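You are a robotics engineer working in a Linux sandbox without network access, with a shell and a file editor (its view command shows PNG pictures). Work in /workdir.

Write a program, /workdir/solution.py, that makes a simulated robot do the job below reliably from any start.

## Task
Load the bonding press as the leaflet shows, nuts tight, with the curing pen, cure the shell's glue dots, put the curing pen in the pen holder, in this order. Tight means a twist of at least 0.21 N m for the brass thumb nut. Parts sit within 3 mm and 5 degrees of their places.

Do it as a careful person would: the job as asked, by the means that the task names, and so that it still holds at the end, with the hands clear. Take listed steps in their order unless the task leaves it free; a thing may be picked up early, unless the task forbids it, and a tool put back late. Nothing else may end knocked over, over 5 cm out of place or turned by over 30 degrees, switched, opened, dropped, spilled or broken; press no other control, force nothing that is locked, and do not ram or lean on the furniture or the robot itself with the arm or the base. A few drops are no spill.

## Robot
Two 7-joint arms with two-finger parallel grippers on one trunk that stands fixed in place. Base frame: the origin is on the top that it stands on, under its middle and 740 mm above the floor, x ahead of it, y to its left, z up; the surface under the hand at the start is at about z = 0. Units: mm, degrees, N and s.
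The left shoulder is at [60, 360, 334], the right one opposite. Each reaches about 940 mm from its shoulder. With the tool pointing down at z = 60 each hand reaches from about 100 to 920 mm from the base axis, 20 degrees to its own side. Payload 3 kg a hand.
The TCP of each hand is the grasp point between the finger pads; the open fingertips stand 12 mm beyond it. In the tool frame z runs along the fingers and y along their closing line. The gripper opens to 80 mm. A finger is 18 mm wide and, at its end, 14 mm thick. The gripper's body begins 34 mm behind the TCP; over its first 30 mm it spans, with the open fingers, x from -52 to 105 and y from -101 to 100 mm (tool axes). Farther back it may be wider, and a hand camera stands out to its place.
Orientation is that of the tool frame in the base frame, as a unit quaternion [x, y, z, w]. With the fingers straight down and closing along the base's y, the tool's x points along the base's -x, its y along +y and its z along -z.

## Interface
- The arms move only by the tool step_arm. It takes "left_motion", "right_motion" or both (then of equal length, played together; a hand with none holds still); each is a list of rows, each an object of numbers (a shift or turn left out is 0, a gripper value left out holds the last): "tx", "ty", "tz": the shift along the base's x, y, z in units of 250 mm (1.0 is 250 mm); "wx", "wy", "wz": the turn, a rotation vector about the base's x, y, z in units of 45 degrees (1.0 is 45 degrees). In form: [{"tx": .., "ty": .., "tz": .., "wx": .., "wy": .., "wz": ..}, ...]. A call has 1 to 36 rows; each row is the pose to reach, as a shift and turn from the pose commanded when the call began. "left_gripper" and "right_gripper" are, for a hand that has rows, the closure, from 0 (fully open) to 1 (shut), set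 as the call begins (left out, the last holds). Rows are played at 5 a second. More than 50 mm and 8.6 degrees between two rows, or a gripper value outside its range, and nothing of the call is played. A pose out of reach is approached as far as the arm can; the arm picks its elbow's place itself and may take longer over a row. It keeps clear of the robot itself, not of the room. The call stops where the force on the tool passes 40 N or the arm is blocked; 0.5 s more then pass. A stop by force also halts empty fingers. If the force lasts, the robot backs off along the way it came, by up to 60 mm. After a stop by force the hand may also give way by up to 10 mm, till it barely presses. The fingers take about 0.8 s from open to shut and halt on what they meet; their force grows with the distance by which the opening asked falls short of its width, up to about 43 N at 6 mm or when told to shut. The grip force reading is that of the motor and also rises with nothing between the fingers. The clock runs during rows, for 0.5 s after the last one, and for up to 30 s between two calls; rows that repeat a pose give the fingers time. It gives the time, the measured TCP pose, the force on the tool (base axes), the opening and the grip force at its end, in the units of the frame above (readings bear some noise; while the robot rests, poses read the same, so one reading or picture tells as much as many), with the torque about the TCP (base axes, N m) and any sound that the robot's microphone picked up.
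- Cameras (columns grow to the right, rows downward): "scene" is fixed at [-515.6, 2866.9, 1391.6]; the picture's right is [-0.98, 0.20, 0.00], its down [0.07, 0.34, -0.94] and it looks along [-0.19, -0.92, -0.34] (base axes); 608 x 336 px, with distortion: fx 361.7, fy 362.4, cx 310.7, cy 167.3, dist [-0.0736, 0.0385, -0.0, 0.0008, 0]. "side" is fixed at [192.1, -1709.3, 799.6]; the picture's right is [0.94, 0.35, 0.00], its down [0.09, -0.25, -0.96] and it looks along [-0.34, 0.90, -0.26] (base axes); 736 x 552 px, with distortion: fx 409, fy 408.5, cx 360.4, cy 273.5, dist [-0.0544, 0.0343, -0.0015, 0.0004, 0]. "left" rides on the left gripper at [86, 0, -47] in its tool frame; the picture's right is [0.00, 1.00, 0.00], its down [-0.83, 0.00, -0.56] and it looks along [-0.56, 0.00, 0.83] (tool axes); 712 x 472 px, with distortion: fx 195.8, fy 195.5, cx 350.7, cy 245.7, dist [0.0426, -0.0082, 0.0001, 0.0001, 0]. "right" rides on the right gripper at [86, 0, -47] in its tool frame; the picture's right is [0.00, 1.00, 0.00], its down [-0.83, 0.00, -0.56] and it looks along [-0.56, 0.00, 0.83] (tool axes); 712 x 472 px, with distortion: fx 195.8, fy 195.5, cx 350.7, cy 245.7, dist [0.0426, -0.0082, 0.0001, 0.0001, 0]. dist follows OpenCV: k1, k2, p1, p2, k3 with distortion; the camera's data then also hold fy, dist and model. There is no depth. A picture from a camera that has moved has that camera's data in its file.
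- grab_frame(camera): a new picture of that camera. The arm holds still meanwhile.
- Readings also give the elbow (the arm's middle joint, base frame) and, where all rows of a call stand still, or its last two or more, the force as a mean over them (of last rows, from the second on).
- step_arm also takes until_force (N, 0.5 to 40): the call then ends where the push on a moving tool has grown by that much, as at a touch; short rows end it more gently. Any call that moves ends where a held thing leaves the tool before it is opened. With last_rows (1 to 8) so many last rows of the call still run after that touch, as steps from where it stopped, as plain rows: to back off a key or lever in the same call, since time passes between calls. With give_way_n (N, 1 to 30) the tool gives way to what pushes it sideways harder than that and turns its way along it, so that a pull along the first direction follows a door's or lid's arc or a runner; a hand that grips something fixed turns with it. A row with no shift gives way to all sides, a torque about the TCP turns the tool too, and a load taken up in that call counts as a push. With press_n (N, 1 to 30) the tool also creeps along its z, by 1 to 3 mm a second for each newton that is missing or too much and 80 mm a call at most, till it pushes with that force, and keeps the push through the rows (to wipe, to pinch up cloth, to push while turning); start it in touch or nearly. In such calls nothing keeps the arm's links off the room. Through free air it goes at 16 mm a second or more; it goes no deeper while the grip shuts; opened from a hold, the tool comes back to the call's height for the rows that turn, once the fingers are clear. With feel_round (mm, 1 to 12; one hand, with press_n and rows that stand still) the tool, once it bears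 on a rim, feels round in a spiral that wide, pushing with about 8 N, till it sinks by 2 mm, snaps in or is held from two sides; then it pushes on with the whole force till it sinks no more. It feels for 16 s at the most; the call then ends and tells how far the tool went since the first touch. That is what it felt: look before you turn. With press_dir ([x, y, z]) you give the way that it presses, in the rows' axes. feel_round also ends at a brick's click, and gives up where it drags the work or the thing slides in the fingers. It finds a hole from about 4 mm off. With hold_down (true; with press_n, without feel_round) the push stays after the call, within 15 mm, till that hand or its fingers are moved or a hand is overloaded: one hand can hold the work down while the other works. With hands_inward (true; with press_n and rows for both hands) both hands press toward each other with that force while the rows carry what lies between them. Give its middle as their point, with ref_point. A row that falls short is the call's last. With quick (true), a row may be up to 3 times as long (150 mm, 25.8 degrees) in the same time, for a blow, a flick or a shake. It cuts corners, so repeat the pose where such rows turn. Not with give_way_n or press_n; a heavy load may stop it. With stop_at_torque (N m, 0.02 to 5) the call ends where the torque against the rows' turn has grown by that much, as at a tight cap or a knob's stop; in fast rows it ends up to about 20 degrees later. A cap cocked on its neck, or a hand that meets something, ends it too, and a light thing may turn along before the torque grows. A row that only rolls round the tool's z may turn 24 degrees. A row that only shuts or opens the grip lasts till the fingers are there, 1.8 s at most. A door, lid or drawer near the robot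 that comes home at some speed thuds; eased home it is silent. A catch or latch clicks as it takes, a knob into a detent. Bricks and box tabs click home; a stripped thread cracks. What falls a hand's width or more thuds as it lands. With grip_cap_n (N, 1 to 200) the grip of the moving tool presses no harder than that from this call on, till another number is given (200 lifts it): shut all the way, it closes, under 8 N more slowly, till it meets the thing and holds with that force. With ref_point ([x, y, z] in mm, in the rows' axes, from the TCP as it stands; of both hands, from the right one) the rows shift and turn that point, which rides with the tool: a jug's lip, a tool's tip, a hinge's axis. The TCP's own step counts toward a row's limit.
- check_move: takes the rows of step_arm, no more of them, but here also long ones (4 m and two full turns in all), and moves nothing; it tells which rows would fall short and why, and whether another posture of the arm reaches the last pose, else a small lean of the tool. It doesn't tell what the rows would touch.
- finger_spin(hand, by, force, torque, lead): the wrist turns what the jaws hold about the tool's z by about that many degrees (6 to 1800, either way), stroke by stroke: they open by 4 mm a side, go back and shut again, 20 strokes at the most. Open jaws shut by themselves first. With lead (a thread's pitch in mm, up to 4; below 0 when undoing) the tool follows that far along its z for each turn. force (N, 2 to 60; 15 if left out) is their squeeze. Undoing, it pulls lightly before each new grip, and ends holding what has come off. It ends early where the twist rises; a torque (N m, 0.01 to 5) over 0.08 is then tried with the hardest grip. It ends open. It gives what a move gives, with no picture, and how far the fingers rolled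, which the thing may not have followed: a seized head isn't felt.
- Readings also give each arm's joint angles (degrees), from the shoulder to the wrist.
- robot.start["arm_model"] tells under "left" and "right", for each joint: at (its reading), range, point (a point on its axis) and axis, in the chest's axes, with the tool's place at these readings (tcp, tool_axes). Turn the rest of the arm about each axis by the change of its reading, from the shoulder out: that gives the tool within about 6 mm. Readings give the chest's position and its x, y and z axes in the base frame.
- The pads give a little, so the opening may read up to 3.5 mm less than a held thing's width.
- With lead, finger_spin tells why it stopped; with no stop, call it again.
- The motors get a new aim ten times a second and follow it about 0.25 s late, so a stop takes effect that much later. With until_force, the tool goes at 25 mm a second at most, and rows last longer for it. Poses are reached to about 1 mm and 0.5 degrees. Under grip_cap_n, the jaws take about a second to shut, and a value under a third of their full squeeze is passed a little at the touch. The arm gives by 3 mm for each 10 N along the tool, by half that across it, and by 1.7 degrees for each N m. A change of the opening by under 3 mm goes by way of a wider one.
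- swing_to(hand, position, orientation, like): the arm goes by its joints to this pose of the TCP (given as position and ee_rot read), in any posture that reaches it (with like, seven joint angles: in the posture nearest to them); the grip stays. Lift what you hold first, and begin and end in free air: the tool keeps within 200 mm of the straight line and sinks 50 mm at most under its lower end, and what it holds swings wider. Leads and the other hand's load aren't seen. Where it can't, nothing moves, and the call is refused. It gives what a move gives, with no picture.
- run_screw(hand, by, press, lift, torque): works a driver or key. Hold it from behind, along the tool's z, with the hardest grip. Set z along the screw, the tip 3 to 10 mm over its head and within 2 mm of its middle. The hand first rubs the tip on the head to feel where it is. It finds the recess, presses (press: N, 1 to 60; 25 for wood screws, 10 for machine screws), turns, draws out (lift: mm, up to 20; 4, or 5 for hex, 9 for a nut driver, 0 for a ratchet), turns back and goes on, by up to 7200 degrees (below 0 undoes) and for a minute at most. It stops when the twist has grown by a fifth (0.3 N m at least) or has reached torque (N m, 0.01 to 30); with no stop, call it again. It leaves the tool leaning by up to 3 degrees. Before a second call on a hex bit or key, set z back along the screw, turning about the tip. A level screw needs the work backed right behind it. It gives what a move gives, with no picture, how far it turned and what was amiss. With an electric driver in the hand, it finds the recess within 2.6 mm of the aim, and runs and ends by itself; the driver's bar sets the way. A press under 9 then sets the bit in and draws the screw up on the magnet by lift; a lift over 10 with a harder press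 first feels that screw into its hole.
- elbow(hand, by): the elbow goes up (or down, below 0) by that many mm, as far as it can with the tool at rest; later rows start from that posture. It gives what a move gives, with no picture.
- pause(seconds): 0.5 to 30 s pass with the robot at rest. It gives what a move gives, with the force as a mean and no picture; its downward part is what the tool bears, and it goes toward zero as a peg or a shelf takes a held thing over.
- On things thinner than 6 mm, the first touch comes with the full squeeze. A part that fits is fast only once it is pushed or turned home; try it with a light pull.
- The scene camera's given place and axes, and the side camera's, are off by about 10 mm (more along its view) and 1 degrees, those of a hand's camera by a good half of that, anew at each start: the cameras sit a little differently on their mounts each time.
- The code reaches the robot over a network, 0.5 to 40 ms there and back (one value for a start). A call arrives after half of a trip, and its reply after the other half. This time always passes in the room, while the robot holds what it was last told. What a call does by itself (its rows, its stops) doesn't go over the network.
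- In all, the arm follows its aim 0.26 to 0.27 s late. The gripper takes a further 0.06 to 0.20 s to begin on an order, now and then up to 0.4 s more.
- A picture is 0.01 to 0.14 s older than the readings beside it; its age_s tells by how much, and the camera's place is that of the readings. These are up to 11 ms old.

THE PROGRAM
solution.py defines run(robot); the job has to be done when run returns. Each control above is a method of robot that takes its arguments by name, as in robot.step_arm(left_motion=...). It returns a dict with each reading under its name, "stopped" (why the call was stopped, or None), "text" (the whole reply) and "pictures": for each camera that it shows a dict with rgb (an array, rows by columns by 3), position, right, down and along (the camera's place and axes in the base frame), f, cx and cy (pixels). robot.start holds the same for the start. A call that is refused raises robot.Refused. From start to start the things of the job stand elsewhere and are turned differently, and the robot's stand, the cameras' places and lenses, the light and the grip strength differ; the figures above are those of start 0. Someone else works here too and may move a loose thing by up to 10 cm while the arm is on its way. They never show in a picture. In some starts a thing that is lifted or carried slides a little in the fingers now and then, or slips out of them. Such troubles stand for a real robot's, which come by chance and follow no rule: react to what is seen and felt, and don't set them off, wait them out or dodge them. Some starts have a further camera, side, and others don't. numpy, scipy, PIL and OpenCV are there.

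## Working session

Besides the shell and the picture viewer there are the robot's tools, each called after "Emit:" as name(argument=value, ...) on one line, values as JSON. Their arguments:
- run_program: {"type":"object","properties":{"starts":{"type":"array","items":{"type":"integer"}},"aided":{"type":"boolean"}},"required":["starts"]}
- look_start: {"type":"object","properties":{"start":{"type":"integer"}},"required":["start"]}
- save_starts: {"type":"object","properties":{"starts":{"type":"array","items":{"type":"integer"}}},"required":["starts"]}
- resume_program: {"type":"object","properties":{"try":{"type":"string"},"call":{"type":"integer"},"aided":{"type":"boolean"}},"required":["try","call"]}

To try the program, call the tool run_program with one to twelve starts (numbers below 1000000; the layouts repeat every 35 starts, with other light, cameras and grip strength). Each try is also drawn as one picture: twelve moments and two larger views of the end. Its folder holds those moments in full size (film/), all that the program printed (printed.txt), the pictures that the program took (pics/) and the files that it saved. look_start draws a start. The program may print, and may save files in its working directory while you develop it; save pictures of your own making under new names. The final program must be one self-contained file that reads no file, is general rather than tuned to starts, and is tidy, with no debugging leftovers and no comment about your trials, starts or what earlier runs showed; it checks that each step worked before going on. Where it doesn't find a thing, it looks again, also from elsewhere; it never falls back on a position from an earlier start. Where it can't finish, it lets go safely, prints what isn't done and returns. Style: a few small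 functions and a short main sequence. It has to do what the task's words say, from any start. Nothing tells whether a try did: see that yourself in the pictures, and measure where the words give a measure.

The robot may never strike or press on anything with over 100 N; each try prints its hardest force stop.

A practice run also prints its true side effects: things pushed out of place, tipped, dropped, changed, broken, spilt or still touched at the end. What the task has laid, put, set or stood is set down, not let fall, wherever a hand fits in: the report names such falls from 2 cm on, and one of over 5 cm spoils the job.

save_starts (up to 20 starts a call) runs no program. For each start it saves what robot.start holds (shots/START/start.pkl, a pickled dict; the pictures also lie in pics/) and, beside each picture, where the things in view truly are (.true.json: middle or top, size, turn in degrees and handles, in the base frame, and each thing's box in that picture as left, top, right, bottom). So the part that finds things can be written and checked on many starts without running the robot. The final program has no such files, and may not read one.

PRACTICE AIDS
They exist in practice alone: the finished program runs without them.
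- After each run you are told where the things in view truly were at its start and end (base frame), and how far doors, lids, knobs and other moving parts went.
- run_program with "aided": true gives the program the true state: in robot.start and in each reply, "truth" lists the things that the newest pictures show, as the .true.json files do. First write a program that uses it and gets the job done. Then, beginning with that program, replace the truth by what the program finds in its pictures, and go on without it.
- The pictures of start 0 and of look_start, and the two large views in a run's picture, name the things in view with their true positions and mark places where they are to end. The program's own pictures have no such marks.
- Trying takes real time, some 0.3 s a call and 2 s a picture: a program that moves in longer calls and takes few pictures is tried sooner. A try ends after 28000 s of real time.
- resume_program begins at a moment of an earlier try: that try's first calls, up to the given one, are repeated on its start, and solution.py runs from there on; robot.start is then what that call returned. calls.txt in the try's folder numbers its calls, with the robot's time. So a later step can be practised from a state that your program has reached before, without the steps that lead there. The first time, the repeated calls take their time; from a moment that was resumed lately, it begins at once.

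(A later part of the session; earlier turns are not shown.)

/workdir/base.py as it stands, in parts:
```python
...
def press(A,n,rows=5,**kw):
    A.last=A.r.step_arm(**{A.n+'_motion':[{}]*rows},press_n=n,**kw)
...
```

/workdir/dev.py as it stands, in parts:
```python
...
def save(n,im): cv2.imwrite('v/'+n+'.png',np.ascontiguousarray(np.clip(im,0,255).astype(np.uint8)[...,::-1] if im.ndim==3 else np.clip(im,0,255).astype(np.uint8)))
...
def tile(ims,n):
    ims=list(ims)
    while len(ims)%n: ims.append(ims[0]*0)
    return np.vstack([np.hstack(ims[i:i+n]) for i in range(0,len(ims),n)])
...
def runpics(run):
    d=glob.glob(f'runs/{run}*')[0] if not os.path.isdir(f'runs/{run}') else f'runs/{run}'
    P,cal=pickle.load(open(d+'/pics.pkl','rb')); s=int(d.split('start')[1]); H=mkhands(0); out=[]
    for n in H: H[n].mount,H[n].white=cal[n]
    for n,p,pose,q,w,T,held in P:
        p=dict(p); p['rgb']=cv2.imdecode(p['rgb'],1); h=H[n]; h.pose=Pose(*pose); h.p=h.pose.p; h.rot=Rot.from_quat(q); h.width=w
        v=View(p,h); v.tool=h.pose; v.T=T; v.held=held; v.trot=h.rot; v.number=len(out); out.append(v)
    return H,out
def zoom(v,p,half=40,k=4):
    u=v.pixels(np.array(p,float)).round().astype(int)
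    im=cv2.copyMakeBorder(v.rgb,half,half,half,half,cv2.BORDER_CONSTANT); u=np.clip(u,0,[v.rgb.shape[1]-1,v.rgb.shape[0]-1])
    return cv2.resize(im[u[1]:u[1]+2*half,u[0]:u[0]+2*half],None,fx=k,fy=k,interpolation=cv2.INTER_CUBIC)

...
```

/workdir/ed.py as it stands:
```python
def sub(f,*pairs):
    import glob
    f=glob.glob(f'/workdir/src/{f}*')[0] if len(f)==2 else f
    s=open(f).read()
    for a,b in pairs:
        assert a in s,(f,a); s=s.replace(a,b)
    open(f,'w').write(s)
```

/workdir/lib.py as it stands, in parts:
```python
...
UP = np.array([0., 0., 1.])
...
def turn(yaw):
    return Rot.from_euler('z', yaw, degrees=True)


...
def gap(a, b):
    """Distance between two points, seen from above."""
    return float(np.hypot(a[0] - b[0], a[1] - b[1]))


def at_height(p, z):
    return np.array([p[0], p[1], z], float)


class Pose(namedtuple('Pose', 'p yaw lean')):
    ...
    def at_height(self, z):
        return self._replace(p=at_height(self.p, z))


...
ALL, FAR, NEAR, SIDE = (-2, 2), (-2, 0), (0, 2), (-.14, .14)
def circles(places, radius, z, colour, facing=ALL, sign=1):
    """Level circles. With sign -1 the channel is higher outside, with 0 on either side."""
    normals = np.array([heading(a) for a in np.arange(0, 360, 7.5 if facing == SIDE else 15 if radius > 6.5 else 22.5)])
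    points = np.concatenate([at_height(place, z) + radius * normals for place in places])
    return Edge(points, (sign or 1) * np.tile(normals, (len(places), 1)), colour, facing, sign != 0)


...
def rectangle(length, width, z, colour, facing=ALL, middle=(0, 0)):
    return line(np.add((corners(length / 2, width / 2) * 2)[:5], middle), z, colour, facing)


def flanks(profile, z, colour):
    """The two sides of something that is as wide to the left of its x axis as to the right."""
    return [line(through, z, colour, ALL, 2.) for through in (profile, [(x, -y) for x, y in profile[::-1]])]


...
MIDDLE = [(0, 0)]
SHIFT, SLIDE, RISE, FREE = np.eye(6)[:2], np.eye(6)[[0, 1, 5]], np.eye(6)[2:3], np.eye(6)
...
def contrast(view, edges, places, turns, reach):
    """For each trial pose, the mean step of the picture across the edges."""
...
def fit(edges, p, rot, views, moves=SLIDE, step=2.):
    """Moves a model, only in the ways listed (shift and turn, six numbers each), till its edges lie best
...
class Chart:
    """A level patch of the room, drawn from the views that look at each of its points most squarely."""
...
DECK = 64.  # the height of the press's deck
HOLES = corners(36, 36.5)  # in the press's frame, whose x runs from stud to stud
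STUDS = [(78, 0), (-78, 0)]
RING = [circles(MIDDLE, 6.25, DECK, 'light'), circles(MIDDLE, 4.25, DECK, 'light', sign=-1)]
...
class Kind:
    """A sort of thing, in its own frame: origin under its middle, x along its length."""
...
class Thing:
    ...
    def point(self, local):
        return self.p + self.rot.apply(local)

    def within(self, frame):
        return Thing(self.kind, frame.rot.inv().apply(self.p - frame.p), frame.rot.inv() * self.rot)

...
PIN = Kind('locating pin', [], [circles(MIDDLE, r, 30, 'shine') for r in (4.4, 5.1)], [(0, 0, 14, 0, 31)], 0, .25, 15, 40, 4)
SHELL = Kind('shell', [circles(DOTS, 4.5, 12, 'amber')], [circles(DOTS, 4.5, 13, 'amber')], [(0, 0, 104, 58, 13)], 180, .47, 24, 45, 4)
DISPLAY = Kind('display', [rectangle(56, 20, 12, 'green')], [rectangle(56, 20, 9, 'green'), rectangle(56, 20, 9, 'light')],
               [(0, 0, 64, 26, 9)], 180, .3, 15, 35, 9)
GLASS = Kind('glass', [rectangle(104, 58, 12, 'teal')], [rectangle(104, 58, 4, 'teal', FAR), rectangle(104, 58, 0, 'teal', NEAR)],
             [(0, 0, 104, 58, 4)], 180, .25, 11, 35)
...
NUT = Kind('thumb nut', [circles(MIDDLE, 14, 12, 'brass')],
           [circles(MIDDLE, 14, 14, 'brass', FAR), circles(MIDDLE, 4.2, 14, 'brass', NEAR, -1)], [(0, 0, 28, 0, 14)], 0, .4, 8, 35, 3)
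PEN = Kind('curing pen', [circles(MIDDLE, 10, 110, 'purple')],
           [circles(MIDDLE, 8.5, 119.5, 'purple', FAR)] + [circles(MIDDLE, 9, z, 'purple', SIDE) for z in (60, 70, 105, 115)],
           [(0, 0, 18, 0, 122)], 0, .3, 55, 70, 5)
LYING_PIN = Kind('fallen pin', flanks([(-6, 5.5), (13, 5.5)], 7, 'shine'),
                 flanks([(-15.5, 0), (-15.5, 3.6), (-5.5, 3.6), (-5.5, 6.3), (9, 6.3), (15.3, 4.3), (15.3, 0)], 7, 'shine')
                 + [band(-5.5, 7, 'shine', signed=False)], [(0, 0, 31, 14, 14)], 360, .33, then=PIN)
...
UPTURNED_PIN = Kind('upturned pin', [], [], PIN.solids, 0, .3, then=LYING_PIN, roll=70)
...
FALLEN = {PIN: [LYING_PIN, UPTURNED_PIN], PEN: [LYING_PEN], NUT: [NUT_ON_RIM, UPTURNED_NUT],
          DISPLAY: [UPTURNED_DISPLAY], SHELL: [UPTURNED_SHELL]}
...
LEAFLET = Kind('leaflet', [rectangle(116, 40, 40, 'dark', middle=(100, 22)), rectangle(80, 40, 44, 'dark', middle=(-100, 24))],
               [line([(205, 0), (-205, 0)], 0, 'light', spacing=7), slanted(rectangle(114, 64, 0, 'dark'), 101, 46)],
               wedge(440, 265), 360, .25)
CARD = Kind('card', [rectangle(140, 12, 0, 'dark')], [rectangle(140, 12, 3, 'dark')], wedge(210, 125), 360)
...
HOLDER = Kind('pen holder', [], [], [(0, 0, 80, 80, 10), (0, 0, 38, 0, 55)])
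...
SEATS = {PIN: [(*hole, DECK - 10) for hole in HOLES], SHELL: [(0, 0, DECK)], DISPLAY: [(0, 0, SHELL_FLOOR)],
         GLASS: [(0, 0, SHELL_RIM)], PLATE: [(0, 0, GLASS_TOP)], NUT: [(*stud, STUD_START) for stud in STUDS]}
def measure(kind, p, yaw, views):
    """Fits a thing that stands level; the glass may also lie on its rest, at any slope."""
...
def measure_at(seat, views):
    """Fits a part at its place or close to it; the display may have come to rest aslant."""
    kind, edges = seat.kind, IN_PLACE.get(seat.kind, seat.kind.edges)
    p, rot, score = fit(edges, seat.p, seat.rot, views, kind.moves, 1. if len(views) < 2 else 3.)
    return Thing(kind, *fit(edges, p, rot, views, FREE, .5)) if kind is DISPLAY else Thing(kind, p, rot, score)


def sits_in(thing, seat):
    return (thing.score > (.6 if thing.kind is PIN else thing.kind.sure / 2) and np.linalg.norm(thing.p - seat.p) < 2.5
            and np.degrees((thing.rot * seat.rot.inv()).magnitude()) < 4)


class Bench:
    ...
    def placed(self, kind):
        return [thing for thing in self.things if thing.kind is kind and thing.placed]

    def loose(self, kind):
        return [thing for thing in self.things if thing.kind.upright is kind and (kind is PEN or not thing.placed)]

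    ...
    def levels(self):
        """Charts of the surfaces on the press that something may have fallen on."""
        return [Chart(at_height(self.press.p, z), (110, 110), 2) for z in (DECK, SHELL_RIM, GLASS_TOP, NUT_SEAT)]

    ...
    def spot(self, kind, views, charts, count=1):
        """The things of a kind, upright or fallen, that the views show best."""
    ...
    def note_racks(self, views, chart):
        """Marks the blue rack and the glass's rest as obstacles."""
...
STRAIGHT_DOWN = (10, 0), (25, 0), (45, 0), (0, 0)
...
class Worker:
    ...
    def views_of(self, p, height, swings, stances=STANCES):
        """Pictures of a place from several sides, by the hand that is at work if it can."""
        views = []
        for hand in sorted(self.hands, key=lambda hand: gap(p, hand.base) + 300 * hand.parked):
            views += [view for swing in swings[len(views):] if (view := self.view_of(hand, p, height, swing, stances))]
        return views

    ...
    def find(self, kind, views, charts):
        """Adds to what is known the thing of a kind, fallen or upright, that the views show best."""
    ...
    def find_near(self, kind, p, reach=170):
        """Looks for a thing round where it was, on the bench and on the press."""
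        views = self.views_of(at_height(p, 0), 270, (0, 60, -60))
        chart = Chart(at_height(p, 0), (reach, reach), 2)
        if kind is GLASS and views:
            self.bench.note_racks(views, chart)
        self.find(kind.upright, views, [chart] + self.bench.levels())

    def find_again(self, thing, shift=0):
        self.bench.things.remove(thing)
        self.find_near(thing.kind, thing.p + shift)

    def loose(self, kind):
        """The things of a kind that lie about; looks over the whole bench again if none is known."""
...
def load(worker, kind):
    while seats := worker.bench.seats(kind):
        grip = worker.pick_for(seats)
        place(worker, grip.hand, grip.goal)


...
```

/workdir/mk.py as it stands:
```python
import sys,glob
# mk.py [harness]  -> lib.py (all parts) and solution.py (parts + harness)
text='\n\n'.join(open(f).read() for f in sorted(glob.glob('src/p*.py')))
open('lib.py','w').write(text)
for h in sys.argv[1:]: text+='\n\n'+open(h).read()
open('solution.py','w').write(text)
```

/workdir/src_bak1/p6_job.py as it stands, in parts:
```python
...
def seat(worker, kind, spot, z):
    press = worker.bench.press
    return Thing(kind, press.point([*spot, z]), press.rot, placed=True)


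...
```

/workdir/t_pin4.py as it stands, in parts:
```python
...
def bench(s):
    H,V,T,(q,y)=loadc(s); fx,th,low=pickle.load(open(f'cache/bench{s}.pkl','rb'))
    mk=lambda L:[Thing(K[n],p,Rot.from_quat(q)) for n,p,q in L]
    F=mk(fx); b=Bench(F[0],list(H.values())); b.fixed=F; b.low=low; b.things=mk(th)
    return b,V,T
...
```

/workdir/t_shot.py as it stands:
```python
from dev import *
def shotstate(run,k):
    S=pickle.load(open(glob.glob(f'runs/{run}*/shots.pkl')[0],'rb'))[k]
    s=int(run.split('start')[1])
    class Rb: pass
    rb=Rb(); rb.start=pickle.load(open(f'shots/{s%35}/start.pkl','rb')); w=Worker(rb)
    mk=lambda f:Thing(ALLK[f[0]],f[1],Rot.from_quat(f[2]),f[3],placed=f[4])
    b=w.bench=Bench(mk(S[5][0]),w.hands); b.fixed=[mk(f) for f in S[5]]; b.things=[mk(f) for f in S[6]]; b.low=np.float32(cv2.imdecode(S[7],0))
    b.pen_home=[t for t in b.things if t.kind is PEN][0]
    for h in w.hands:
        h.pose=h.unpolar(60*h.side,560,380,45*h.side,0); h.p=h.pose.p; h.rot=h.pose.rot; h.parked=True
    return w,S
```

```bash
cd /workdir && cp -r src src_bak4 && python - <<'E'
from ed import sub
sub('p2',("""'green': (62, 115, .4), 'teal': (115, 225, .1),
           'blue': (200, 240, .25), 'purple': (238, 290, .25)}""","""'green': (62, 115, .4), 'pine': (125, 155, .25),
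           'teal': (115, 225, .1), 'slate': (195, 255, .06), 'blue': (200, 240, .25), 'purple': (238, 290, .25)}"""))
sub('p3',("""UPTURNED_PIN = Kind('upturned pin', [], [], PIN.solids, 0, .3, then=LYING_PIN, roll=70)
NUT_ON_RIM = Kind('nut on its rim', [], [], [(0, 0, 14, 28, 28)], 360, .4, then=NUT, roll=70)
UPTURNED_NUT = Kind('upturned nut', [], [], NUT.solids, 0, .4, then=NUT_ON_RIM, roll=78)
""","""UPTURNED_PIN = Kind('upturned pin', [], [circles(MIDDLE, 2.6, 31, 'shine'), circles(MIDDLE, 7, 21, 'shine')],
                    PIN.solids, 0, .3, then=LYING_PIN, roll=70)
NUT_ON_RIM = Kind('nut on its rim', [rectangle(13, 28, 14, 'brass')],
                  flanks([(-7, 0), (-7, 8), (-2.5, 8), (-2.5, 14), (7.5, 14), (7.5, 0)], 14, 'brass'),
                  [(0, 0, 14, 28, 28)], 360, .4, then=NUT, roll=70)
UPTURNED_NUT = Kind('upturned nut', NUT.marks, [circles(MIDDLE, 14, 9, 'brass', FAR), NUT.edges[1]],
                    NUT.solids, 0, .4, then=NUT_ON_RIM, roll=78)
"""),
("UPTURNED_DISPLAY = Kind('upturned display', [], [], DISPLAY.solids,","UPTURNED_DISPLAY = Kind('upturned display', [rectangle(64, 26, 9, 'pine')], [rectangle(64, 26, 8, 'pine')],\n                        DISPLAY.solids,"),
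("UPTURNED_SHELL = Kind('upturned shell', [], [], SHELL.solids,","UPTURNED_SHELL = Kind('upturned shell', [rectangle(104, 58, 12, 'slate')], [rectangle(104, 58, 12, 'slate')],\n                      SHELL.solids,"),
("if kind is LYING_PIN:\n        places","if kind in (LYING_PIN, NUT_ON_RIM):\n        places"))
E
python mk.py h_log.py; cat > t_att.py <<'E'
from t_shot import *
def cases():
    for s in (46,47,48,49):
        run=f'040_start{s}'; H,V=runpics(run); SS=pickle.load(open(f'runs/{run}/shots.pkl','rb'))
        for k,S in enumerate(SS):
            if S[0]=='END': continue
            w,_=shotstate(run,k); yield s,w,S,V
            
def kind_of(label): return PIN if 'PIN' in label else NUT if 'NUT' in label else DISPLAY if 'DISP' in label else SHELL
E
python -u - <<'E'
from t_att import *
for s,w,S,V in cases():
    t=S[1]; c=at_height(t['centre'],0); kind=kind_of(S[0]); print(s,S[0],c,t['yaw'])
    for name,ns in (('far',S[2]),('top',S[3]),('obl',S[4]),('both',S[3]+S[4])):
        out=''
        for shape in [kind,*FALLEN[kind]]:
            yaws=np.arange(0,180,20) if shape.period else [0]
            m=max((measure(shape,c,y,[V[n] for n in ns]) for y in yaws),key=lambda m:m.score)
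            out+=f' | {shape.name[:14]:14} {m.score:.2f} d{gap(m.p,c):.1f}'+(f' y{m.yaw:4.0f}' if shape.period else '')
        print('   ',f'{name:4}',out)
E
```

```text
46 PIN [356. 107.   0.] 109.0
    far   | locating pin   0.91 d1.0 | fallen pin     0.20 d7.3 y-135 | upturned pin   0.27 d2.0
    top   | locating pin   0.91 d0.8 | fallen pin     0.24 d12.1 y 124 | upturned pin   0.23 d2.7
    obl   | locating pin   0.38 d0.8 | fallen pin     0.16 d12.1 y-174 | upturned pin   0.10 d10.2
    both  | locating pin   0.64 d0.8 | fallen pin     0.17 d12.1 y 124 | upturned pin   0.15 d1.9
46 NUT [ 260. -231.    0.] 136.0
    far   | thumb nut      0.72 d1.1 | nut on its rim 0.39 d6.9 y 164 | upturned nut   0.71 d0.8
    top   | thumb nut      0.69 d1.0 | nut on its rim 0.31 d5.6 y  78 | upturned nut   0.65 d0.2
    obl   | thumb nut      0.61 d0.5 | nut on its rim 0.28 d6.5 y 165 | upturned nut   0.57 d1.1
    both  | thumb nut      0.64 d0.8 | nut on its rim 0.29 d6.5 y 164 | upturned nut   0.58 d0.6
46 UPTURNED_DISPLAY [520. 361.   0.] -45.0
    far   | display        0.07 d23.8 y 135 | upturned displ 0.47 d0.0 y 135
    top   | display        0.08 d23.0 y 135 | upturned displ 0.44 d0.4 y 135
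    obl   | display        0.05 d23.4 y 135 | upturned displ 0.40 d0.3 y 135
    both  | display        0.05 d23.3 y 135 | upturned displ 0.42 d0.3 y 135
47 PIN [359.  63.   0.] 5.0
    far   | locating pin   0.96 d0.5 | fallen pin     0.23 d12.6 y  14 | upturned pin   0.32 d1.9
    top   | locating pin   0.76 d0.7 | fallen pin     0.23 d7.6 y -41 | upturned pin   0.26 d3.0
    obl   | locating pin   0.23 d0.9 | fallen pin     0.17 d13.2 y-177 | upturned pin   0.11 d8.4
    both  | locating pin   0.48 d0.8 | fallen pin     0.16 d12.8 y-174 | upturned pin   0.15 d3.5
47 LYING_PIN [283. -86.   0.] -90.0
    far   | locating pin   0.57 d4.9 | fallen pin     0.51 d0.8 y   1 | upturned pin   0.52 d3.3
    top   | locating pin   0.42 d4.8 | fallen pin     0.48 d0.5 y   4 | upturned pin   0.39 d2.5
    obl   | locating pin   0.22 d12.3 | fallen pin     0.51 d0.7 y  -1 | upturned pin   0.18 d7.9
    both  | locating pin   0.21 d4.9 | fallen pin     0.48 d0.8 y  -1 | upturned pin   0.20 d2.2
47 UPTURNED_PIN [280. -19.   0.] -146.0
    far   | locating pin   0.36 d2.2 | fallen pin     0.25 d1.8 y-155 | upturned pin   0.63 d0.9
    top   | locating pin   0.30 d1.7 | fallen pin     0.27 d1.9 y  96 | upturned pin   0.71 d0.7
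    obl   | locating pin   0.13 d4.9 | fallen pin     0.22 d12.1 y  -3 | upturned pin   0.10 d3.4
    both  | locating pin   0.22 d1.8 | fallen pin     0.21 d10.5 y -65 | upturned pin   0.11 d3.2
47 LYING_PIN [283. -86.   0.] 90.0
    far   | locating pin   0.51 d4.5 | fallen pin     0.59 d0.8 y-179 | upturned pin   0.37 d1.5
    top   | locating pin   0.37 d4.3 | fallen pin     0.46 d1.7 y-179 | upturned pin   0.34 d1.8
    obl   | locating pin   0.05 d7.1 | fallen pin     0.45 d0.5 y 180 | upturned pin   0.25 d11.4
    both  | locating pin   0.18 d4.0 | fallen pin     0.44 d1.5 y 177 | upturned pin   0.18 d1.5
47 NUT [349. -42.   0.] 176.0
    far   | thumb nut      0.74 d0.4 | nut on its rim 0.41 d6.5 y-153 | upturned nut   0.73 d0.5
    top   | thumb nut      0.72 d0.4 | nut on its rim 0.33 d6.2 y -69 | upturned nut   0.70 d0.7
    obl   | thumb nut      0.54 d1.0 | nut on its rim 0.26 d5.3 y  95 | upturned nut   0.36 d0.4
    both  | thumb nut      0.62 d0.5 | nut on its rim 0.29 d5.6 y  97 | upturned nut   0.53 d0.7
47 NUT_ON_RIM [350.  -1.   0.] -180.0
    far   | thumb nut      0.23 d6.4 | nut on its rim 0.52 d1.2 y  91 | upturned nut   0.23 d4.6
    top   | thumb nut      0.19 d1.2 | nut on its rim 0.41 d0.2 y  89 | upturned nut   0.15 d0.9
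    obl   | thumb nut      0.20 d1.9 | nut on its rim 0.29 d1.0 y  86 | upturned nut   0.19 d2.4
    both  | thumb nut      0.16 d1.4 | nut on its rim 0.33 d0.4 y  88 | upturned nut   0.13 d1.2
47 UPTURNED_NUT [371. -75.   0.] 135.0
    far   | thumb nut      0.70 d0.6 | nut on its rim 0.43 d6.7 y 153 | upturned nut   0.75 d0.4
    top   | thumb nut      0.41 d1.4 | nut on its rim 0.27 d6.3 y -43 | upturned nut   0.56 d0.6
    obl   | thumb nut      0.25 d4.2 | nut on its rim 0.18 d3.4 y  41 | upturned nut   0.46 d0.5
    both  | thumb nut      0.28 d1.4 | nut on its rim 0.19 d3.9 y 144 | upturned nut   0.51 d0.5
47 NUT_ON_RIM [345.  -1.   0.] 178.0
    far   | thumb nut      0.34 d6.5 | nut on its rim 0.55 d1.3 y -93 | upturned nut   0.30 d6.1
    top   | thumb nut      0.21 d4.9 | nut on its rim 0.41 d0.5 y -93 | upturned nut   0.20 d2.1
    obl   | thumb nut      0.21 d3.6 | nut on its rim 0.24 d0.9 y -95 | upturned nut   0.15 d7.6
    both  | thumb nut      0.19 d3.9 | nut on its rim 0.31 d0.5 y -94 | upturned nut   0.14 d6.9
47 NUT [370. -74.   0.] 165.0
    far   | thumb nut      0.74 d0.9 | nut on its rim 0.41 d6.0 y-165 | upturned nut   0.74 d1.2
    top   | thumb nut      0.54 d1.3 | nut on its rim 0.28 d6.6 y-140 | upturned nut   0.52 d0.8
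    obl   | thumb nut      0.41 d1.4 | nut on its rim 0.23 d4.8 y 105 | upturned nut   0.29 d0.7
    both  | thumb nut      0.47 d1.3 | nut on its rim 0.24 d4.8 y 135 | upturned nut   0.40 d0.6
47 UPTURNED_DISPLAY [300. -15.   0.] -45.0
    far   | display        0.08 d22.8 y 135 | upturned displ 0.47 d0.6 y -45
    top   | display        0.09 d22.8 y 135 | upturned displ 0.49 d0.9 y 135
    obl   | display        0.03 d30.5 y 131 | upturned displ 0.03 d11.1 y  35
    both  | display        0.05 d22.4 y 134 | upturned displ 0.25 d0.9 y 135
48 PIN [283.  62.   0.] 30.0
    far   | locating pin   0.96 d0.4 | fallen pin     0.31 d7.5 y -25 | upturned pin   0.47 d1.8
    top   | locating pin   0.67 d0.8 | fallen pin     0.29 d9.0 y -83 | upturned pin   0.32 d2.5
    obl   | locating pin   0.42 d1.0 | fallen pin     0.17 d10.4 y -99 | upturned pin   0.19 d1.1
    both  | locating pin   0.46 d0.6 | fallen pin     0.20 d9.5 y -85 | upturned pin   0.23 d2.8
48 LYING_PIN [395. 354.   0.] -47.0
    far   | locating pin   0.51 d2.9 | fallen pin     0.46 d12.0 y-164 | upturned pin   0.38 d2.4
    top   | locating pin   0.36 d3.9 | fallen pin     0.40 d3.5 y 143 | upturned pin   0.30 d2.8
    obl   | locating pin   0.09 d7.1 | fallen pin     0.45 d1.6 y  49 | upturned pin   0.11 d15.6
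    both  | locating pin   0.19 d4.3 | fallen pin     0.34 d1.1 y  43 | upturned pin   0.13 d2.8
48 UPTURNED_PIN [ 426. -283.    0.] 140.0
    far   | locating pin   0.30 d3.9 | fallen pin     0.24 d11.1 y  12 | upturned pin   0.58 d0.9
    top   | locating pin   0.28 d3.0 | fallen pin     0.31 d4.5 y -24 | upturned pin   0.62 d0.2
    obl   | locating pin   0.15 d4.3 | fallen pin     0.19 d10.9 y -61 | upturned pin   0.16 d3.6
    both  | locating pin   0.16 d3.4 | fallen pin     0.20 d4.2 y -19 | upturned pin   0.30 d0.7
48 LYING_PIN [392. 358.   0.] 135.0
    far   | locating pin   0.53 d4.0 | fallen pin     0.38 d13.0 y-101 | upturned pin   0.32 d2.5
    top   | locating pin   0.45 d3.5 | fallen pin     0.41 d0.4 y-131 | upturned pin   0.30 d2.5
    obl   | locating pin   0.07 d10.3 | fallen pin     0.39 d0.4 y-133 | upturned pin   0.04 d10.0
    both  | locating pin   0.24 d3.5 | fallen pin     0.38 d0.3 y-132 | upturned pin   0.13 d1.8
48 NUT [ 444. -184.    0.] -148.0
    far   | thumb nut      0.81 d0.4 | nut on its rim 0.45 d7.2 y 159 | upturned nut   0.81 d0.6
    top   | thumb nut      0.62 d0.8 | nut on its rim 0.32 d6.9 y-180 | upturned nut   0.63 d1.4
    obl   | thumb nut      0.61 d0.5 | nut on its rim 0.27 d6.4 y 123 | upturned nut   0.38 d0.6
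    both  | thumb nut      0.60 d0.5 | nut on its rim 0.28 d6.7 y 162 | upturned nut   0.50 d1.0
49 PIN [417. 117.   0.] 18.0
    far   | locating pin   0.94 d0.8 | fallen pin     0.25 d12.7 y-128 | upturned pin   0.27 d2.8
    top   | locating pin   0.93 d0.5 | fallen pin     0.23 d8.0 y -31 | upturned pin   0.23 d2.7
    obl   | locating pin   0.44 d0.2 | fallen pin     0.19 d12.4 y 104 | upturned pin   0.13 d2.4
    both  | locating pin   0.68 d0.3 | fallen pin     0.18 d13.0 y-165 | upturned pin   0.16 d2.3
49 LYING_PIN [522. 358.   0.] 2.0
    far   | locating pin   0.45 d2.3 | fallen pin     0.42 d13.7 y 134 | upturned pin   0.30 d3.7
    top   | locating pin   0.41 d4.8 | fallen pin     0.39 d0.8 y  94 | upturned pin   0.37 d4.5
    obl   | locating pin   0.11 d2.4 | fallen pin     0.39 d0.5 y  90 | upturned pin   0.10 d2.8
    both  | locating pin   0.22 d5.0 | fallen pin     0.34 d0.6 y  94 | upturned pin   0.15 d4.5
49 UPTURNED_PIN [516. 356.   0.] 49.0
    far   | locating pin   0.45 d3.3 | fallen pin     0.26 d7.0 y -70 | upturned pin   0.69 d0.6
    top   | locating pin   0.29 d2.9 | fallen pin     0.27 d2.0 y-161 | upturned pin   0.81 d0.6
    obl   | locating pin   0.24 d5.0 | fallen pin     0.26 d13.2 y  49 | upturned pin   0.19 d3.3
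    both  | locating pin   0.14 d2.6 | fallen pin     0.20 d12.2 y  60 | upturned pin   0.34 d0.2
49 LYING_PIN [519. 358.   0.] 0.0
    far   | locating pin   0.72 d3.4 | fallen pin     0.45 d12.0 y-124 | upturned pin   0.45 d2.0
    top   | locating pin   0.48 d2.9 | fallen pin     0.41 d1.1 y -90 | upturned pin   0.37 d0.9
    obl   | locating pin   0.11 d3.2 | fallen pin     0.44 d0.9 y -92 | upturned pin   0.16 d4.9
    both  | locating pin   0.25 d1.9 | fallen pin     0.37 d0.5 y -89 | upturned pin   0.12 d1.0
49 NUT [ 490. -164.    0.] -10.0
    far   | thumb nut      0.80 d0.4 | nut on its rim 0.45 d6.5 y 134 | upturned nut   0.80 d0.8
    top   | thumb nut      0.64 d0.5 | nut on its rim 0.33 d6.5 y-167 | upturned nut   0.61 d1.1
    obl   | thumb nut      0.47 d0.9 | nut on its rim 0.23 d5.8 y  97 | upturned nut   0.29 d1.2
    both  | thumb nut      0.55 d0.5 | nut on its rim 0.27 d5.9 y 107 | upturned nut   0.45 d1.1
49 UPTURNED_DISPLAY [450. -74.   0.] -135.0
    far   | display        0.07 d23.6 y  45 | upturned displ 0.46 d0.5 y  46
    top   | display        0.07 d23.9 y  45 | upturned displ 0.44 d0.6 y  45
    obl   | display        0.06 d24.3 y  46 | upturned displ 0.41 d0.8 y  45
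    both  | display        0.06 d24.1 y  45 | upturned displ 0.42 d0.6 y  45
49 AGAIN_DISPLAY [451. -74.   0.] 46.0
    far   | display        0.54 d0.2 y  45 | upturned displ 0.01 d2.6 y  47
    top   | display        0.50 d0.4 y  46 | upturned displ 0.02 d1.7 y  46
    obl   | display        0.44 d0.4 y  46 | upturned displ 0.04 d2.0 y  45
    both  | display        0.47 d0.4 y  46 | upturned displ 0.02 d2.0 y  45
```

```bash
cd /workdir && python - <<'E'
from ed import sub
sub('p3',
("""    roll: float = 90  # how far it is rolled; it settles the rest of the quarter turn by itself
""","""    roll: float = 90  # how far it is rolled; it settles the rest of the quarter turn by itself
    favour: float = 0  # added to its contrast where it is weighed against other ways that the thing may lie
"""),
("360, .33, then=PIN)","360, .33, then=PIN, favour=.12)"),
("PIN.solids, 0, .3, then=LYING_PIN, roll=70)","PIN.solids, 0, .25, then=LYING_PIN, roll=70, favour=.12)"),
("[(0, 0, 14, 28, 28)], 360, .4, then=NUT, roll=70)","[(0, 0, 14, 28, 28)], 360, .3, then=NUT, roll=70)"),
("NUT.solids, 0, .4, then=NUT_ON_RIM, roll=78)","NUT.solids, 0, .4, then=NUT_ON_RIM, roll=78, favour=-.05)"),
("""             + [(x, y, 10, 0, 111) for x, y in STUDS])""","""             + [(x, y, 10, 0, 111) for x, y in STUDS] + [(x, y, 13, 0, DECK + 2) for x, y in HOLES])"""),
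("""    return Thing(kind, *fit(kind.edges, p, turn(yaw), views, kind.moves, max(2, kind.solids[0][2] / 70)))
""","""    return Thing(kind, *fit(kind.edges, p, turn(yaw), views, kind.moves, 1 if kind is UPTURNED_PIN else max(2, kind.solids[0][2] / 70)))


def distinct(things, apart):
    \"\"\"The things without those that lie on an earlier one.\"\"\"
    return [thing for k, thing in enumerate(things) if all(gap(thing.p, other.p) > apart for other in things[:k])]
"""),
("""    def seats(self, kind):
        \"\"\"The empty places that are meant for a kind.\"\"\"
        seats = [self.pen_home] if kind is PEN else [Thing(kind, self.press.point(p), self.press.rot) for p in SEATS[kind]]
        return [replace(seat, placed=True) for seat in seats if all(gap(seat.p, thing.p) > 10 for thing in self.placed(kind))]
""","""    def seats(self, kind):
        \"\"\"The empty places that are meant for a kind.\"\"\"
        seats = [self.pen_home] if kind is PEN else [Thing(kind, self.press.point(p), self.press.rot) for p in SEATS[kind]]
        return [replace(seat, placed=True) for seat in seats if all(gap(seat.p, thing.p) > 10 for thing in self.placed(kind))]

    def lacks(self, kind):
        return sum(not thing.placed for thing in self.loose(kind)) < len(self.seats(kind))
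"""),
("def search(self, kind, views, chart, yaws=None, count=1):\n        \"\"\"The things of a kind that the views show on a chart, outside what is known to be there.\"\"\"",
 "def search(self, kind, views, chart, count=1, share=1., yaws=None):\n        \"\"\"The things of a kind that show on a chart, outside what is known, with that share of the real thing's contrast.\"\"\""),
("        if kind in (PIN, LYING_PIN):  # they have","        if kind.upright is PIN:  # they have"),
("        if kind is PIN:\n            foot","        if not kind.marks:  # a standing pin has a bright top and a dark foot\n            foot"),
("""        found = []
        for thing in sorted(things, key=lambda thing: -thing.mark * max(thing.score, 0)):
            if all(gap(thing.p, other.p) > 13 for other in found):
                found.append(thing)
        self.log = found
        return [thing for thing in found if thing.score > kind.sure][:count]
""","""        things = distinct(sorted(things, key=lambda thing: -thing.mark * max(thing.score, 0)), 13)
        return [thing for thing in things if thing.score > share * kind.sure][:count]
"""),
("""    def spot(self, kind, views, charts, count=1):
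        \"\"\"The things of a kind, upright or fallen, that the views show best.\"\"\"
        found, best = [thing for shape, chart in product([kind, *[k for k in FALLEN.get(kind, []) if k.edges]], charts)
                       for thing in self.search(shape, views, chart, count=count)], []
        for thing in sorted(found, key=lambda thing: -thing.score - .2 * (thing.kind is not kind)):
            if all(gap(thing.p, other.p) > (13 if thing.kind is other.kind else 20) for other in best):
                best.append(thing)
        return best[:count]
""","""    def spot(self, kind, views, charts, share):
        \"\"\"What looks like a thing of a kind, upright or fallen, the likeliest first.\"\"\"
        found = [thing for shape, chart in product([kind, *FALLEN.get(kind, [])], charts) for thing in self.search(shape, views, chart, 2, share)]
        return distinct(sorted(found, key=lambda thing: -thing.score - thing.kind.favour), 20)
"""),
("self.things += self.spot(kind, views, [self.top], len(SEATS[kind]))","self.things += self.search(kind, views, self.top, len(SEATS[kind]))"),
("""        return (all(len(self.loose(kind)) == len(SEATS[kind]) for kind in SEATS)
                and {LEAFLET, CARD, HOLDER} <= {thing.kind for thing in self.fixed})""",
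"""        return not any(map(self.lacks, SEATS)) and {LEAFLET, CARD, HOLDER} <= {thing.kind for thing in self.fixed}"""),
("""class Bench:""","""def hole_is_empty(pin, views):
    p, _, score = fit(RING, at_height(pin.p, 0), pin.rot, views, SHIFT, 1.)
    return score > .3 and gap(p, pin.p) < 1.5


class Bench:"""))
sub('p5',
("STRAIGHT_DOWN = ","ASLANT = (0, .6), (0, 1.), (10, .25)\nSTRAIGHT_DOWN = "),
("""        \"\"\"Adds to what is known the thing of a kind, fallen or upright, that the views show best.\"\"\"
        for thing in self.bench.spot(kind, views, charts):
            if thing.kind in (GLASS, LYING_PIN):
                p = at_height(thing.p, 0) if thing.p[2] < DECK / 2 else thing.p
                thing = measure(thing.kind, p, thing.yaw, self.views_of(p, 150, (40, -40)) + views)
            on_stud = kind is NUT and any(gap(thing.p, self.bench.press.point([*stud, 0])) < 6 for stud in STUDS)
            self.bench.things.append(replace(thing, checked=True, placed=on_stud))
""","""        \"\"\"Looks closely at what may be a thing of a kind. Where it is one, notes how it lies.\"\"\"
        for guess in self.bench.spot(kind, views, charts, .6)[:3]:
            p = min((at_height(guess.p, chart.level) for chart in charts), key=lambda p: abs(p[2] - guess.p[2]))
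            self.bench.things.append(guess)
            close = self.views_of(p, 150, (40, -40)) + self.views_of(p, 110, (40, -40), ASLANT)
            self.bench.things.remove(guess)
            reach = 30 + .6 * guess.kind.solids[0][2]
            if things := self.bench.spot(kind, close or views, [Chart(p, (reach, reach), 2)], .75):
                self.bench.things.append(replace(things[0], checked=True))
                return

    def check_seats(self, kind):
        \"\"\"Looks whether a thing has come to sit in a place that was empty.\"\"\"
        if seats := self.bench.seats(kind):
            views = self.views_of(np.mean([seat.p for seat in seats], 0), 200 if kind is PEN else 170, (0, 60, -60))
            self.bench.things += [seat for seat in seats if sits_in(measure_at(seat, views), seat)]

    def check_pins(self):
        \"\"\"Forgets the pins that are no longer in their holes.\"\"\"
        views = self.views_of(self.bench.press.point([0, 0, DECK]), 190, (0,), STRAIGHT_DOWN)
        for pin in self.bench.placed(PIN):
            if hole_is_empty(pin, views):
                self.find_again(pin)
"""),
("""        \"\"\"Looks for a thing round where it was, on the bench and on the press.\"\"\"
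        views = self.views_of(at_height(p, 0), 270, (0, 60, -60))
        chart = Chart(at_height(p, 0), (reach, reach), 2)
        if kind is GLASS and views:
            self.bench.note_racks(views, chart)
        self.find(kind.upright, views, [chart] + self.bench.levels())
""","""        \"\"\"Looks for a thing round where it was: in its place, on the bench and on the press.\"\"\"
        if any(gap(p, seat.p) < 60 for seat in self.bench.seats(kind)):
            self.check_seats(kind)
        if self.bench.lacks(kind):
            views, chart = self.views_of(at_height(p, 0), 270, (0, 60, -60)), Chart(at_height(p, 0), (reach, reach), 2)
            if kind is GLASS and views:
                self.bench.note_racks(views, chart)
            self.find(kind, views, [chart] + self.bench.levels())
"""),
("self.find_near(thing.kind, thing.p + shift)","self.find_near(thing.kind.upright, thing.p + shift)"),
("kind, p, hand.held = hand.held.kind, hand.p, None","kind, p, hand.held = hand.held.kind.upright, hand.p, None"),
)
E
python mk.py h_log.py; python -u - <<'E'
from t_att import *
for s,w,S,V in cases():
    t=S[1]; c=at_height(t['centre'],0); kind=kind_of(S[0]); b=w.bench; t0=time.time()
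    f=lambda ts:' | '.join(f'{m.kind.name[:12]} s{m.score:.2f} m{m.mark:.2f} d{gap(m.p,c):.1f}'+(f' y{m.yaw:4.0f}' if m.kind.period else '') for m in ts)
    G=b.spot(kind,[V[n] for n in S[2]],[Chart(c+[20,-30,0],(170,170),2)]+b.levels(),.6)
    print(s,S[0],t['yaw'],'\n    far:',f(G[:3]))
    if G:
        r=30+.6*G[0].kind.solids[0][2]; close=[V[n] for n in S[3]+S[4]]; ch=Chart(at_height(G[0].p,0),(r,r),2)
        print('    all:',f([t for shape in [kind,*FALLEN[kind]] for t in b.search(shape,close,ch,1,.1)]),' => ',[t.kind.name for t in b.spot(kind,close,[ch],.75)[:1]],round(time.time()-t0,1))
E
```

```text
46 PIN 109.0 
    far: locating pin s0.91 m0.89 d1.0
    all: locating pin s0.64 m0.87 d0.8 | upturned pin s0.10 m0.87 d2.8  =>  ['locating pin'] 9.7
46 NUT 136.0 
    far: thumb nut s0.72 m0.88 d1.1 | nut on its r s0.49 m0.34 d125.8 y 180
    all: thumb nut s0.64 m0.93 d0.8 | nut on its r s0.28 m0.49 d6.0 y 105 | upturned nut s0.58 m0.93 d0.6  =>  ['thumb nut'] 7.3
46 UPTURNED_DISPLAY -45.0 
    far: upturned dis s0.47 m0.75 d0.0 y 135
    all: upturned dis s0.42 m0.82 d0.3 y 135  =>  ['upturned display'] 3.7
47 PIN 5.0 
    far: locating pin s0.96 m0.89 d0.5 | fallen pin s0.27 m0.33 d108.8 y 101
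    all: locating pin s0.48 m0.62 d0.8 | fallen pin s0.11 m0.23 d16.9 y-102 | upturned pin s0.15 m0.62 d3.5  =>  ['locating pin'] 18.2
47 LYING_PIN -90.0 
    far: upturned pin s0.52 m0.89 d3.3
    all: fallen pin s0.48 m2.00 d0.7 y  -1  =>  ['fallen pin'] 13.5
47 UPTURNED_PIN -146.0 
    far: fallen pin s0.63 m1.86 d262.0 y   9 | upturned pin s0.63 m0.68 d0.9 | fallen pin s0.24 m0.49 d118.8 y -97
    all: fallen pin s0.15 m0.45 d221.7 y -87  =>  ['fallen pin'] 11.2
47 LYING_PIN 90.0 
    far: fallen pin s0.59 m1.77 d0.9 y-178
    all: locating pin s0.10 m0.24 d54.9 | fallen pin s0.44 m2.02 d1.4 y 177 | upturned pin s0.09 m0.24 d55.4  =>  ['fallen pin'] 13.8
47 NUT 176.0 
    far: thumb nut s0.74 m0.89 d0.4 | nut on its r s0.36 m0.29 d154.5 y  -0
    all: thumb nut s0.62 m0.92 d0.5 | nut on its r s0.28 m0.51 d5.9 y 155 | upturned nut s0.53 m0.92 d0.7  =>  ['thumb nut'] 6.2
47 NUT_ON_RIM -180.0 
    far: nut on its r s0.52 m0.68 d1.1 y  91 | nut on its r s0.33 m0.30 d194.1 y  -0
    all: thumb nut s0.15 m0.54 d1.4 | nut on its r s0.33 m0.75 d0.5 y  88 | upturned nut s0.14 m0.54 d1.3  =>  ['nut on its rim'] 5.3
47 UPTURNED_NUT 135.0 
    far: upturned nut s0.75 m0.87 d0.4 | nut on its r s0.37 m0.27 d130.8 y  -0
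    all: thumb nut s0.28 m0.91 d1.4 | nut on its r s0.19 m0.52 d4.0 y 147 | upturned nut s0.51 m0.91 d0.5  =>  ['upturned nut'] 4.1
47 NUT_ON_RIM 178.0 
    far: nut on its r s0.55 m0.70 d1.4 y -93 | nut on its r s0.33 m0.28 d193.2 y   0
    all: thumb nut s0.18 m0.53 d3.8 | nut on its r s0.31 m0.74 d0.6 y -94 | upturned nut s0.13 m0.53 d7.2  =>  ['nut on its rim'] 5.0
47 NUT 165.0 
    far: thumb nut s0.74 m0.86 d0.9 | nut on its r s0.36 m0.27 d131.1 y  -1
    all: thumb nut s0.47 m0.92 d1.3 | nut on its r s0.24 m0.50 d4.8 y 117 | upturned nut s0.40 m0.92 d0.6  =>  ['thumb nut'] 5.2
47 UPTURNED_DISPLAY -45.0 
    far: upturned dis s0.47 m0.72 d0.6 y 135
    all: upturned dis s0.25 m0.65 d0.9 y 135  =>  ['upturned display'] 2.9
48 PIN 30.0 
    far: locating pin s0.95 m0.89 d0.4 | fallen pin s0.32 m0.57 d122.7 y 160 | fallen pin s0.22 m1.58 d146.9 y 137
    all: locating pin s0.80 m0.60 d0.9 | fallen pin s0.29 m1.26 d2.0 y  82 | upturned pin s0.34 m0.60 d2.9  =>  ['locating pin'] 14.5
48 LYING_PIN -47.0 
    far: fallen pin s0.42 m1.32 d6.2 y-115 | fallen pin s0.21 m0.60 d239.2 y 137
    all: locating pin s0.19 m0.72 d4.2 | fallen pin s0.34 m1.54 d1.1 y  43 | upturned pin s0.13 m0.72 d2.8  =>  ['fallen pin'] 13.8
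48 UPTURNED_PIN 140.0 
    far: upturned pin s0.58 m0.73 d0.9
    all: locating pin s0.16 m0.37 d3.7 | upturned pin s0.30 m0.37 d0.7  =>  ['upturned pin'] 7.2
48 LYING_PIN 135.0 
    far: locating pin s0.53 m0.76 d4.0 | fallen pin s0.28 m0.40 d144.9 y -64
    all: locating pin s0.24 m0.70 d3.5 | fallen pin s0.38 m2.14 d0.3 y-132 | upturned pin s0.14 m0.70 d6.3  =>  ['fallen pin'] 16.4
48 NUT -148.0 
    far: thumb nut s0.81 m0.82 d0.4 | nut on its r s0.46 m0.45 d220.9 y   3
    all: thumb nut s0.60 m0.89 d0.5 | nut on its r s0.28 m0.53 d6.7 y 163 | upturned nut s0.50 m0.89 d1.0  =>  ['thumb nut'] 2.5
49 PIN 18.0 
    far: locating pin s0.94 m0.89 d0.8 | fallen pin s0.21 m2.11 d213.4 y  38
    all: locating pin s0.68 m0.89 d0.3 | fallen pin s0.14 m0.28 d20.2 y -70 | upturned pin s0.16 m0.89 d2.3  =>  ['locating pin'] 7.0
49 LYING_PIN 2.0 
    far: fallen pin s0.43 m0.44 d11.9 y-117 | fallen pin s0.42 m0.93 d13.6 y 134
    all: locating pin s0.22 m0.32 d5.1 | fallen pin s0.34 m1.07 d0.5 y  94 | upturned pin s0.11 m0.32 d2.8  =>  ['fallen pin'] 11.9
49 UPTURNED_PIN 49.0 
    far: upturned pin s0.69 m0.83 d0.6 | fallen pin s0.24 m0.51 d87.2 y-176
    all: locating pin s0.14 m0.74 d2.6 | upturned pin s0.34 m0.74 d0.2  =>  ['upturned pin'] 6.1
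49 LYING_PIN 0.0 
    far: locating pin s0.72 m0.77 d3.4
    all: locating pin s0.24 m0.68 d2.1 | fallen pin s0.37 m1.58 d0.6 y -89 | upturned pin s0.12 m0.68 d1.0  =>  ['fallen pin'] 12.1
49 NUT -10.0 
    far: thumb nut s0.80 m0.81 d0.4
    all: thumb nut s0.55 m0.89 d0.6 | nut on its r s0.27 m0.50 d5.9 y 107 | upturned nut s0.45 m0.89 d1.1  =>  ['thumb nut'] 3.5
49 UPTURNED_DISPLAY -135.0 
    far: upturned dis s0.46 m0.72 d0.6 y  45
    all: upturned dis s0.42 m0.82 d0.6 y  45  =>  ['upturned display'] 2.3
49 AGAIN_DISPLAY 46.0 
    far: display s0.54 m0.80 d0.2 y  45
    all: display s0.47 m0.82 d0.4 y  46  =>  ['display'] 2.2
```

```bash
cd /workdir && python -u - <<'E'
from t_att import *
ims=[]
for s,w,S,V in cases():
    if 'PIN' not in S[0]: continue
    t=S[1]; c=at_height(t['centre'],0); kind=kind_of(S[0]); b=w.bench
    G=b.spot(kind,[V[n] for n in S[2]],[Chart(c+[20,-30,0],(170,170),2)]+b.levels(),.6)
    for g in G[:3]:
        if gap(g.p,c)>30:
            print(s,S[0],g.kind.name,g.p,round(g.score,2),round(g.mark,2),g.within(b.press).p)
            for n in S[2][:3]:
                im=zoom(V[n],g.p+7*UP,30,3).copy(); cv2.circle(im,(90,90),3,(255,0,0)); ims.append(im)
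    if s==47 and 'UPT' in S[0]:
        print([(t.kind.name,round(t.score,2),round(t.mark,2)) for t in b.spot(kind,[V[n] for n in S[3]+S[4]],[Chart(c,(38,38),2)],.1)])
save('a',tile(ims,9))
E
```

```text
47 PIN fallen pin [251.12  48.75   0.  ] 0.27 0.33 [-101.8   -26.26    0.  ]
47 UPTURNED_PIN fallen pin [269.85 242.83  64.  ] 0.63 1.86 [ 92.3  -44.78  64.  ]
47 UPTURNED_PIN fallen pin [163.95 -44.51   0.  ] 0.24 0.49 [-195.15   60.81    0.  ]
[('upturned pin', np.float32(0.27), 0.64)]
48 PIN fallen pin [201.97 -30.15   0.  ] 0.32 0.57 [19.87 73.34  0.  ]
48 PIN fallen pin [315.53 -81.22  64.  ] 0.22 1.58 [-31.4  -40.13  64.  ]
48 LYING_PIN fallen pin [584.76 499.67   0.  ] 0.21 0.6 [ 549.03 -310.35    0.  ]
48 LYING_PIN fallen pin [535.23 335.78   0.  ] 0.28 0.4 [ 385.22 -260.54    0.  ]
49 PIN fallen pin [247.98 -13.33  64.  ] 0.21 2.11 [36.37 27.38 64.  ]
49 UPTURNED_PIN fallen pin [429.71 368.62   0.  ] 0.24 0.51 [ 418.34 -154.3     0.  ]
```

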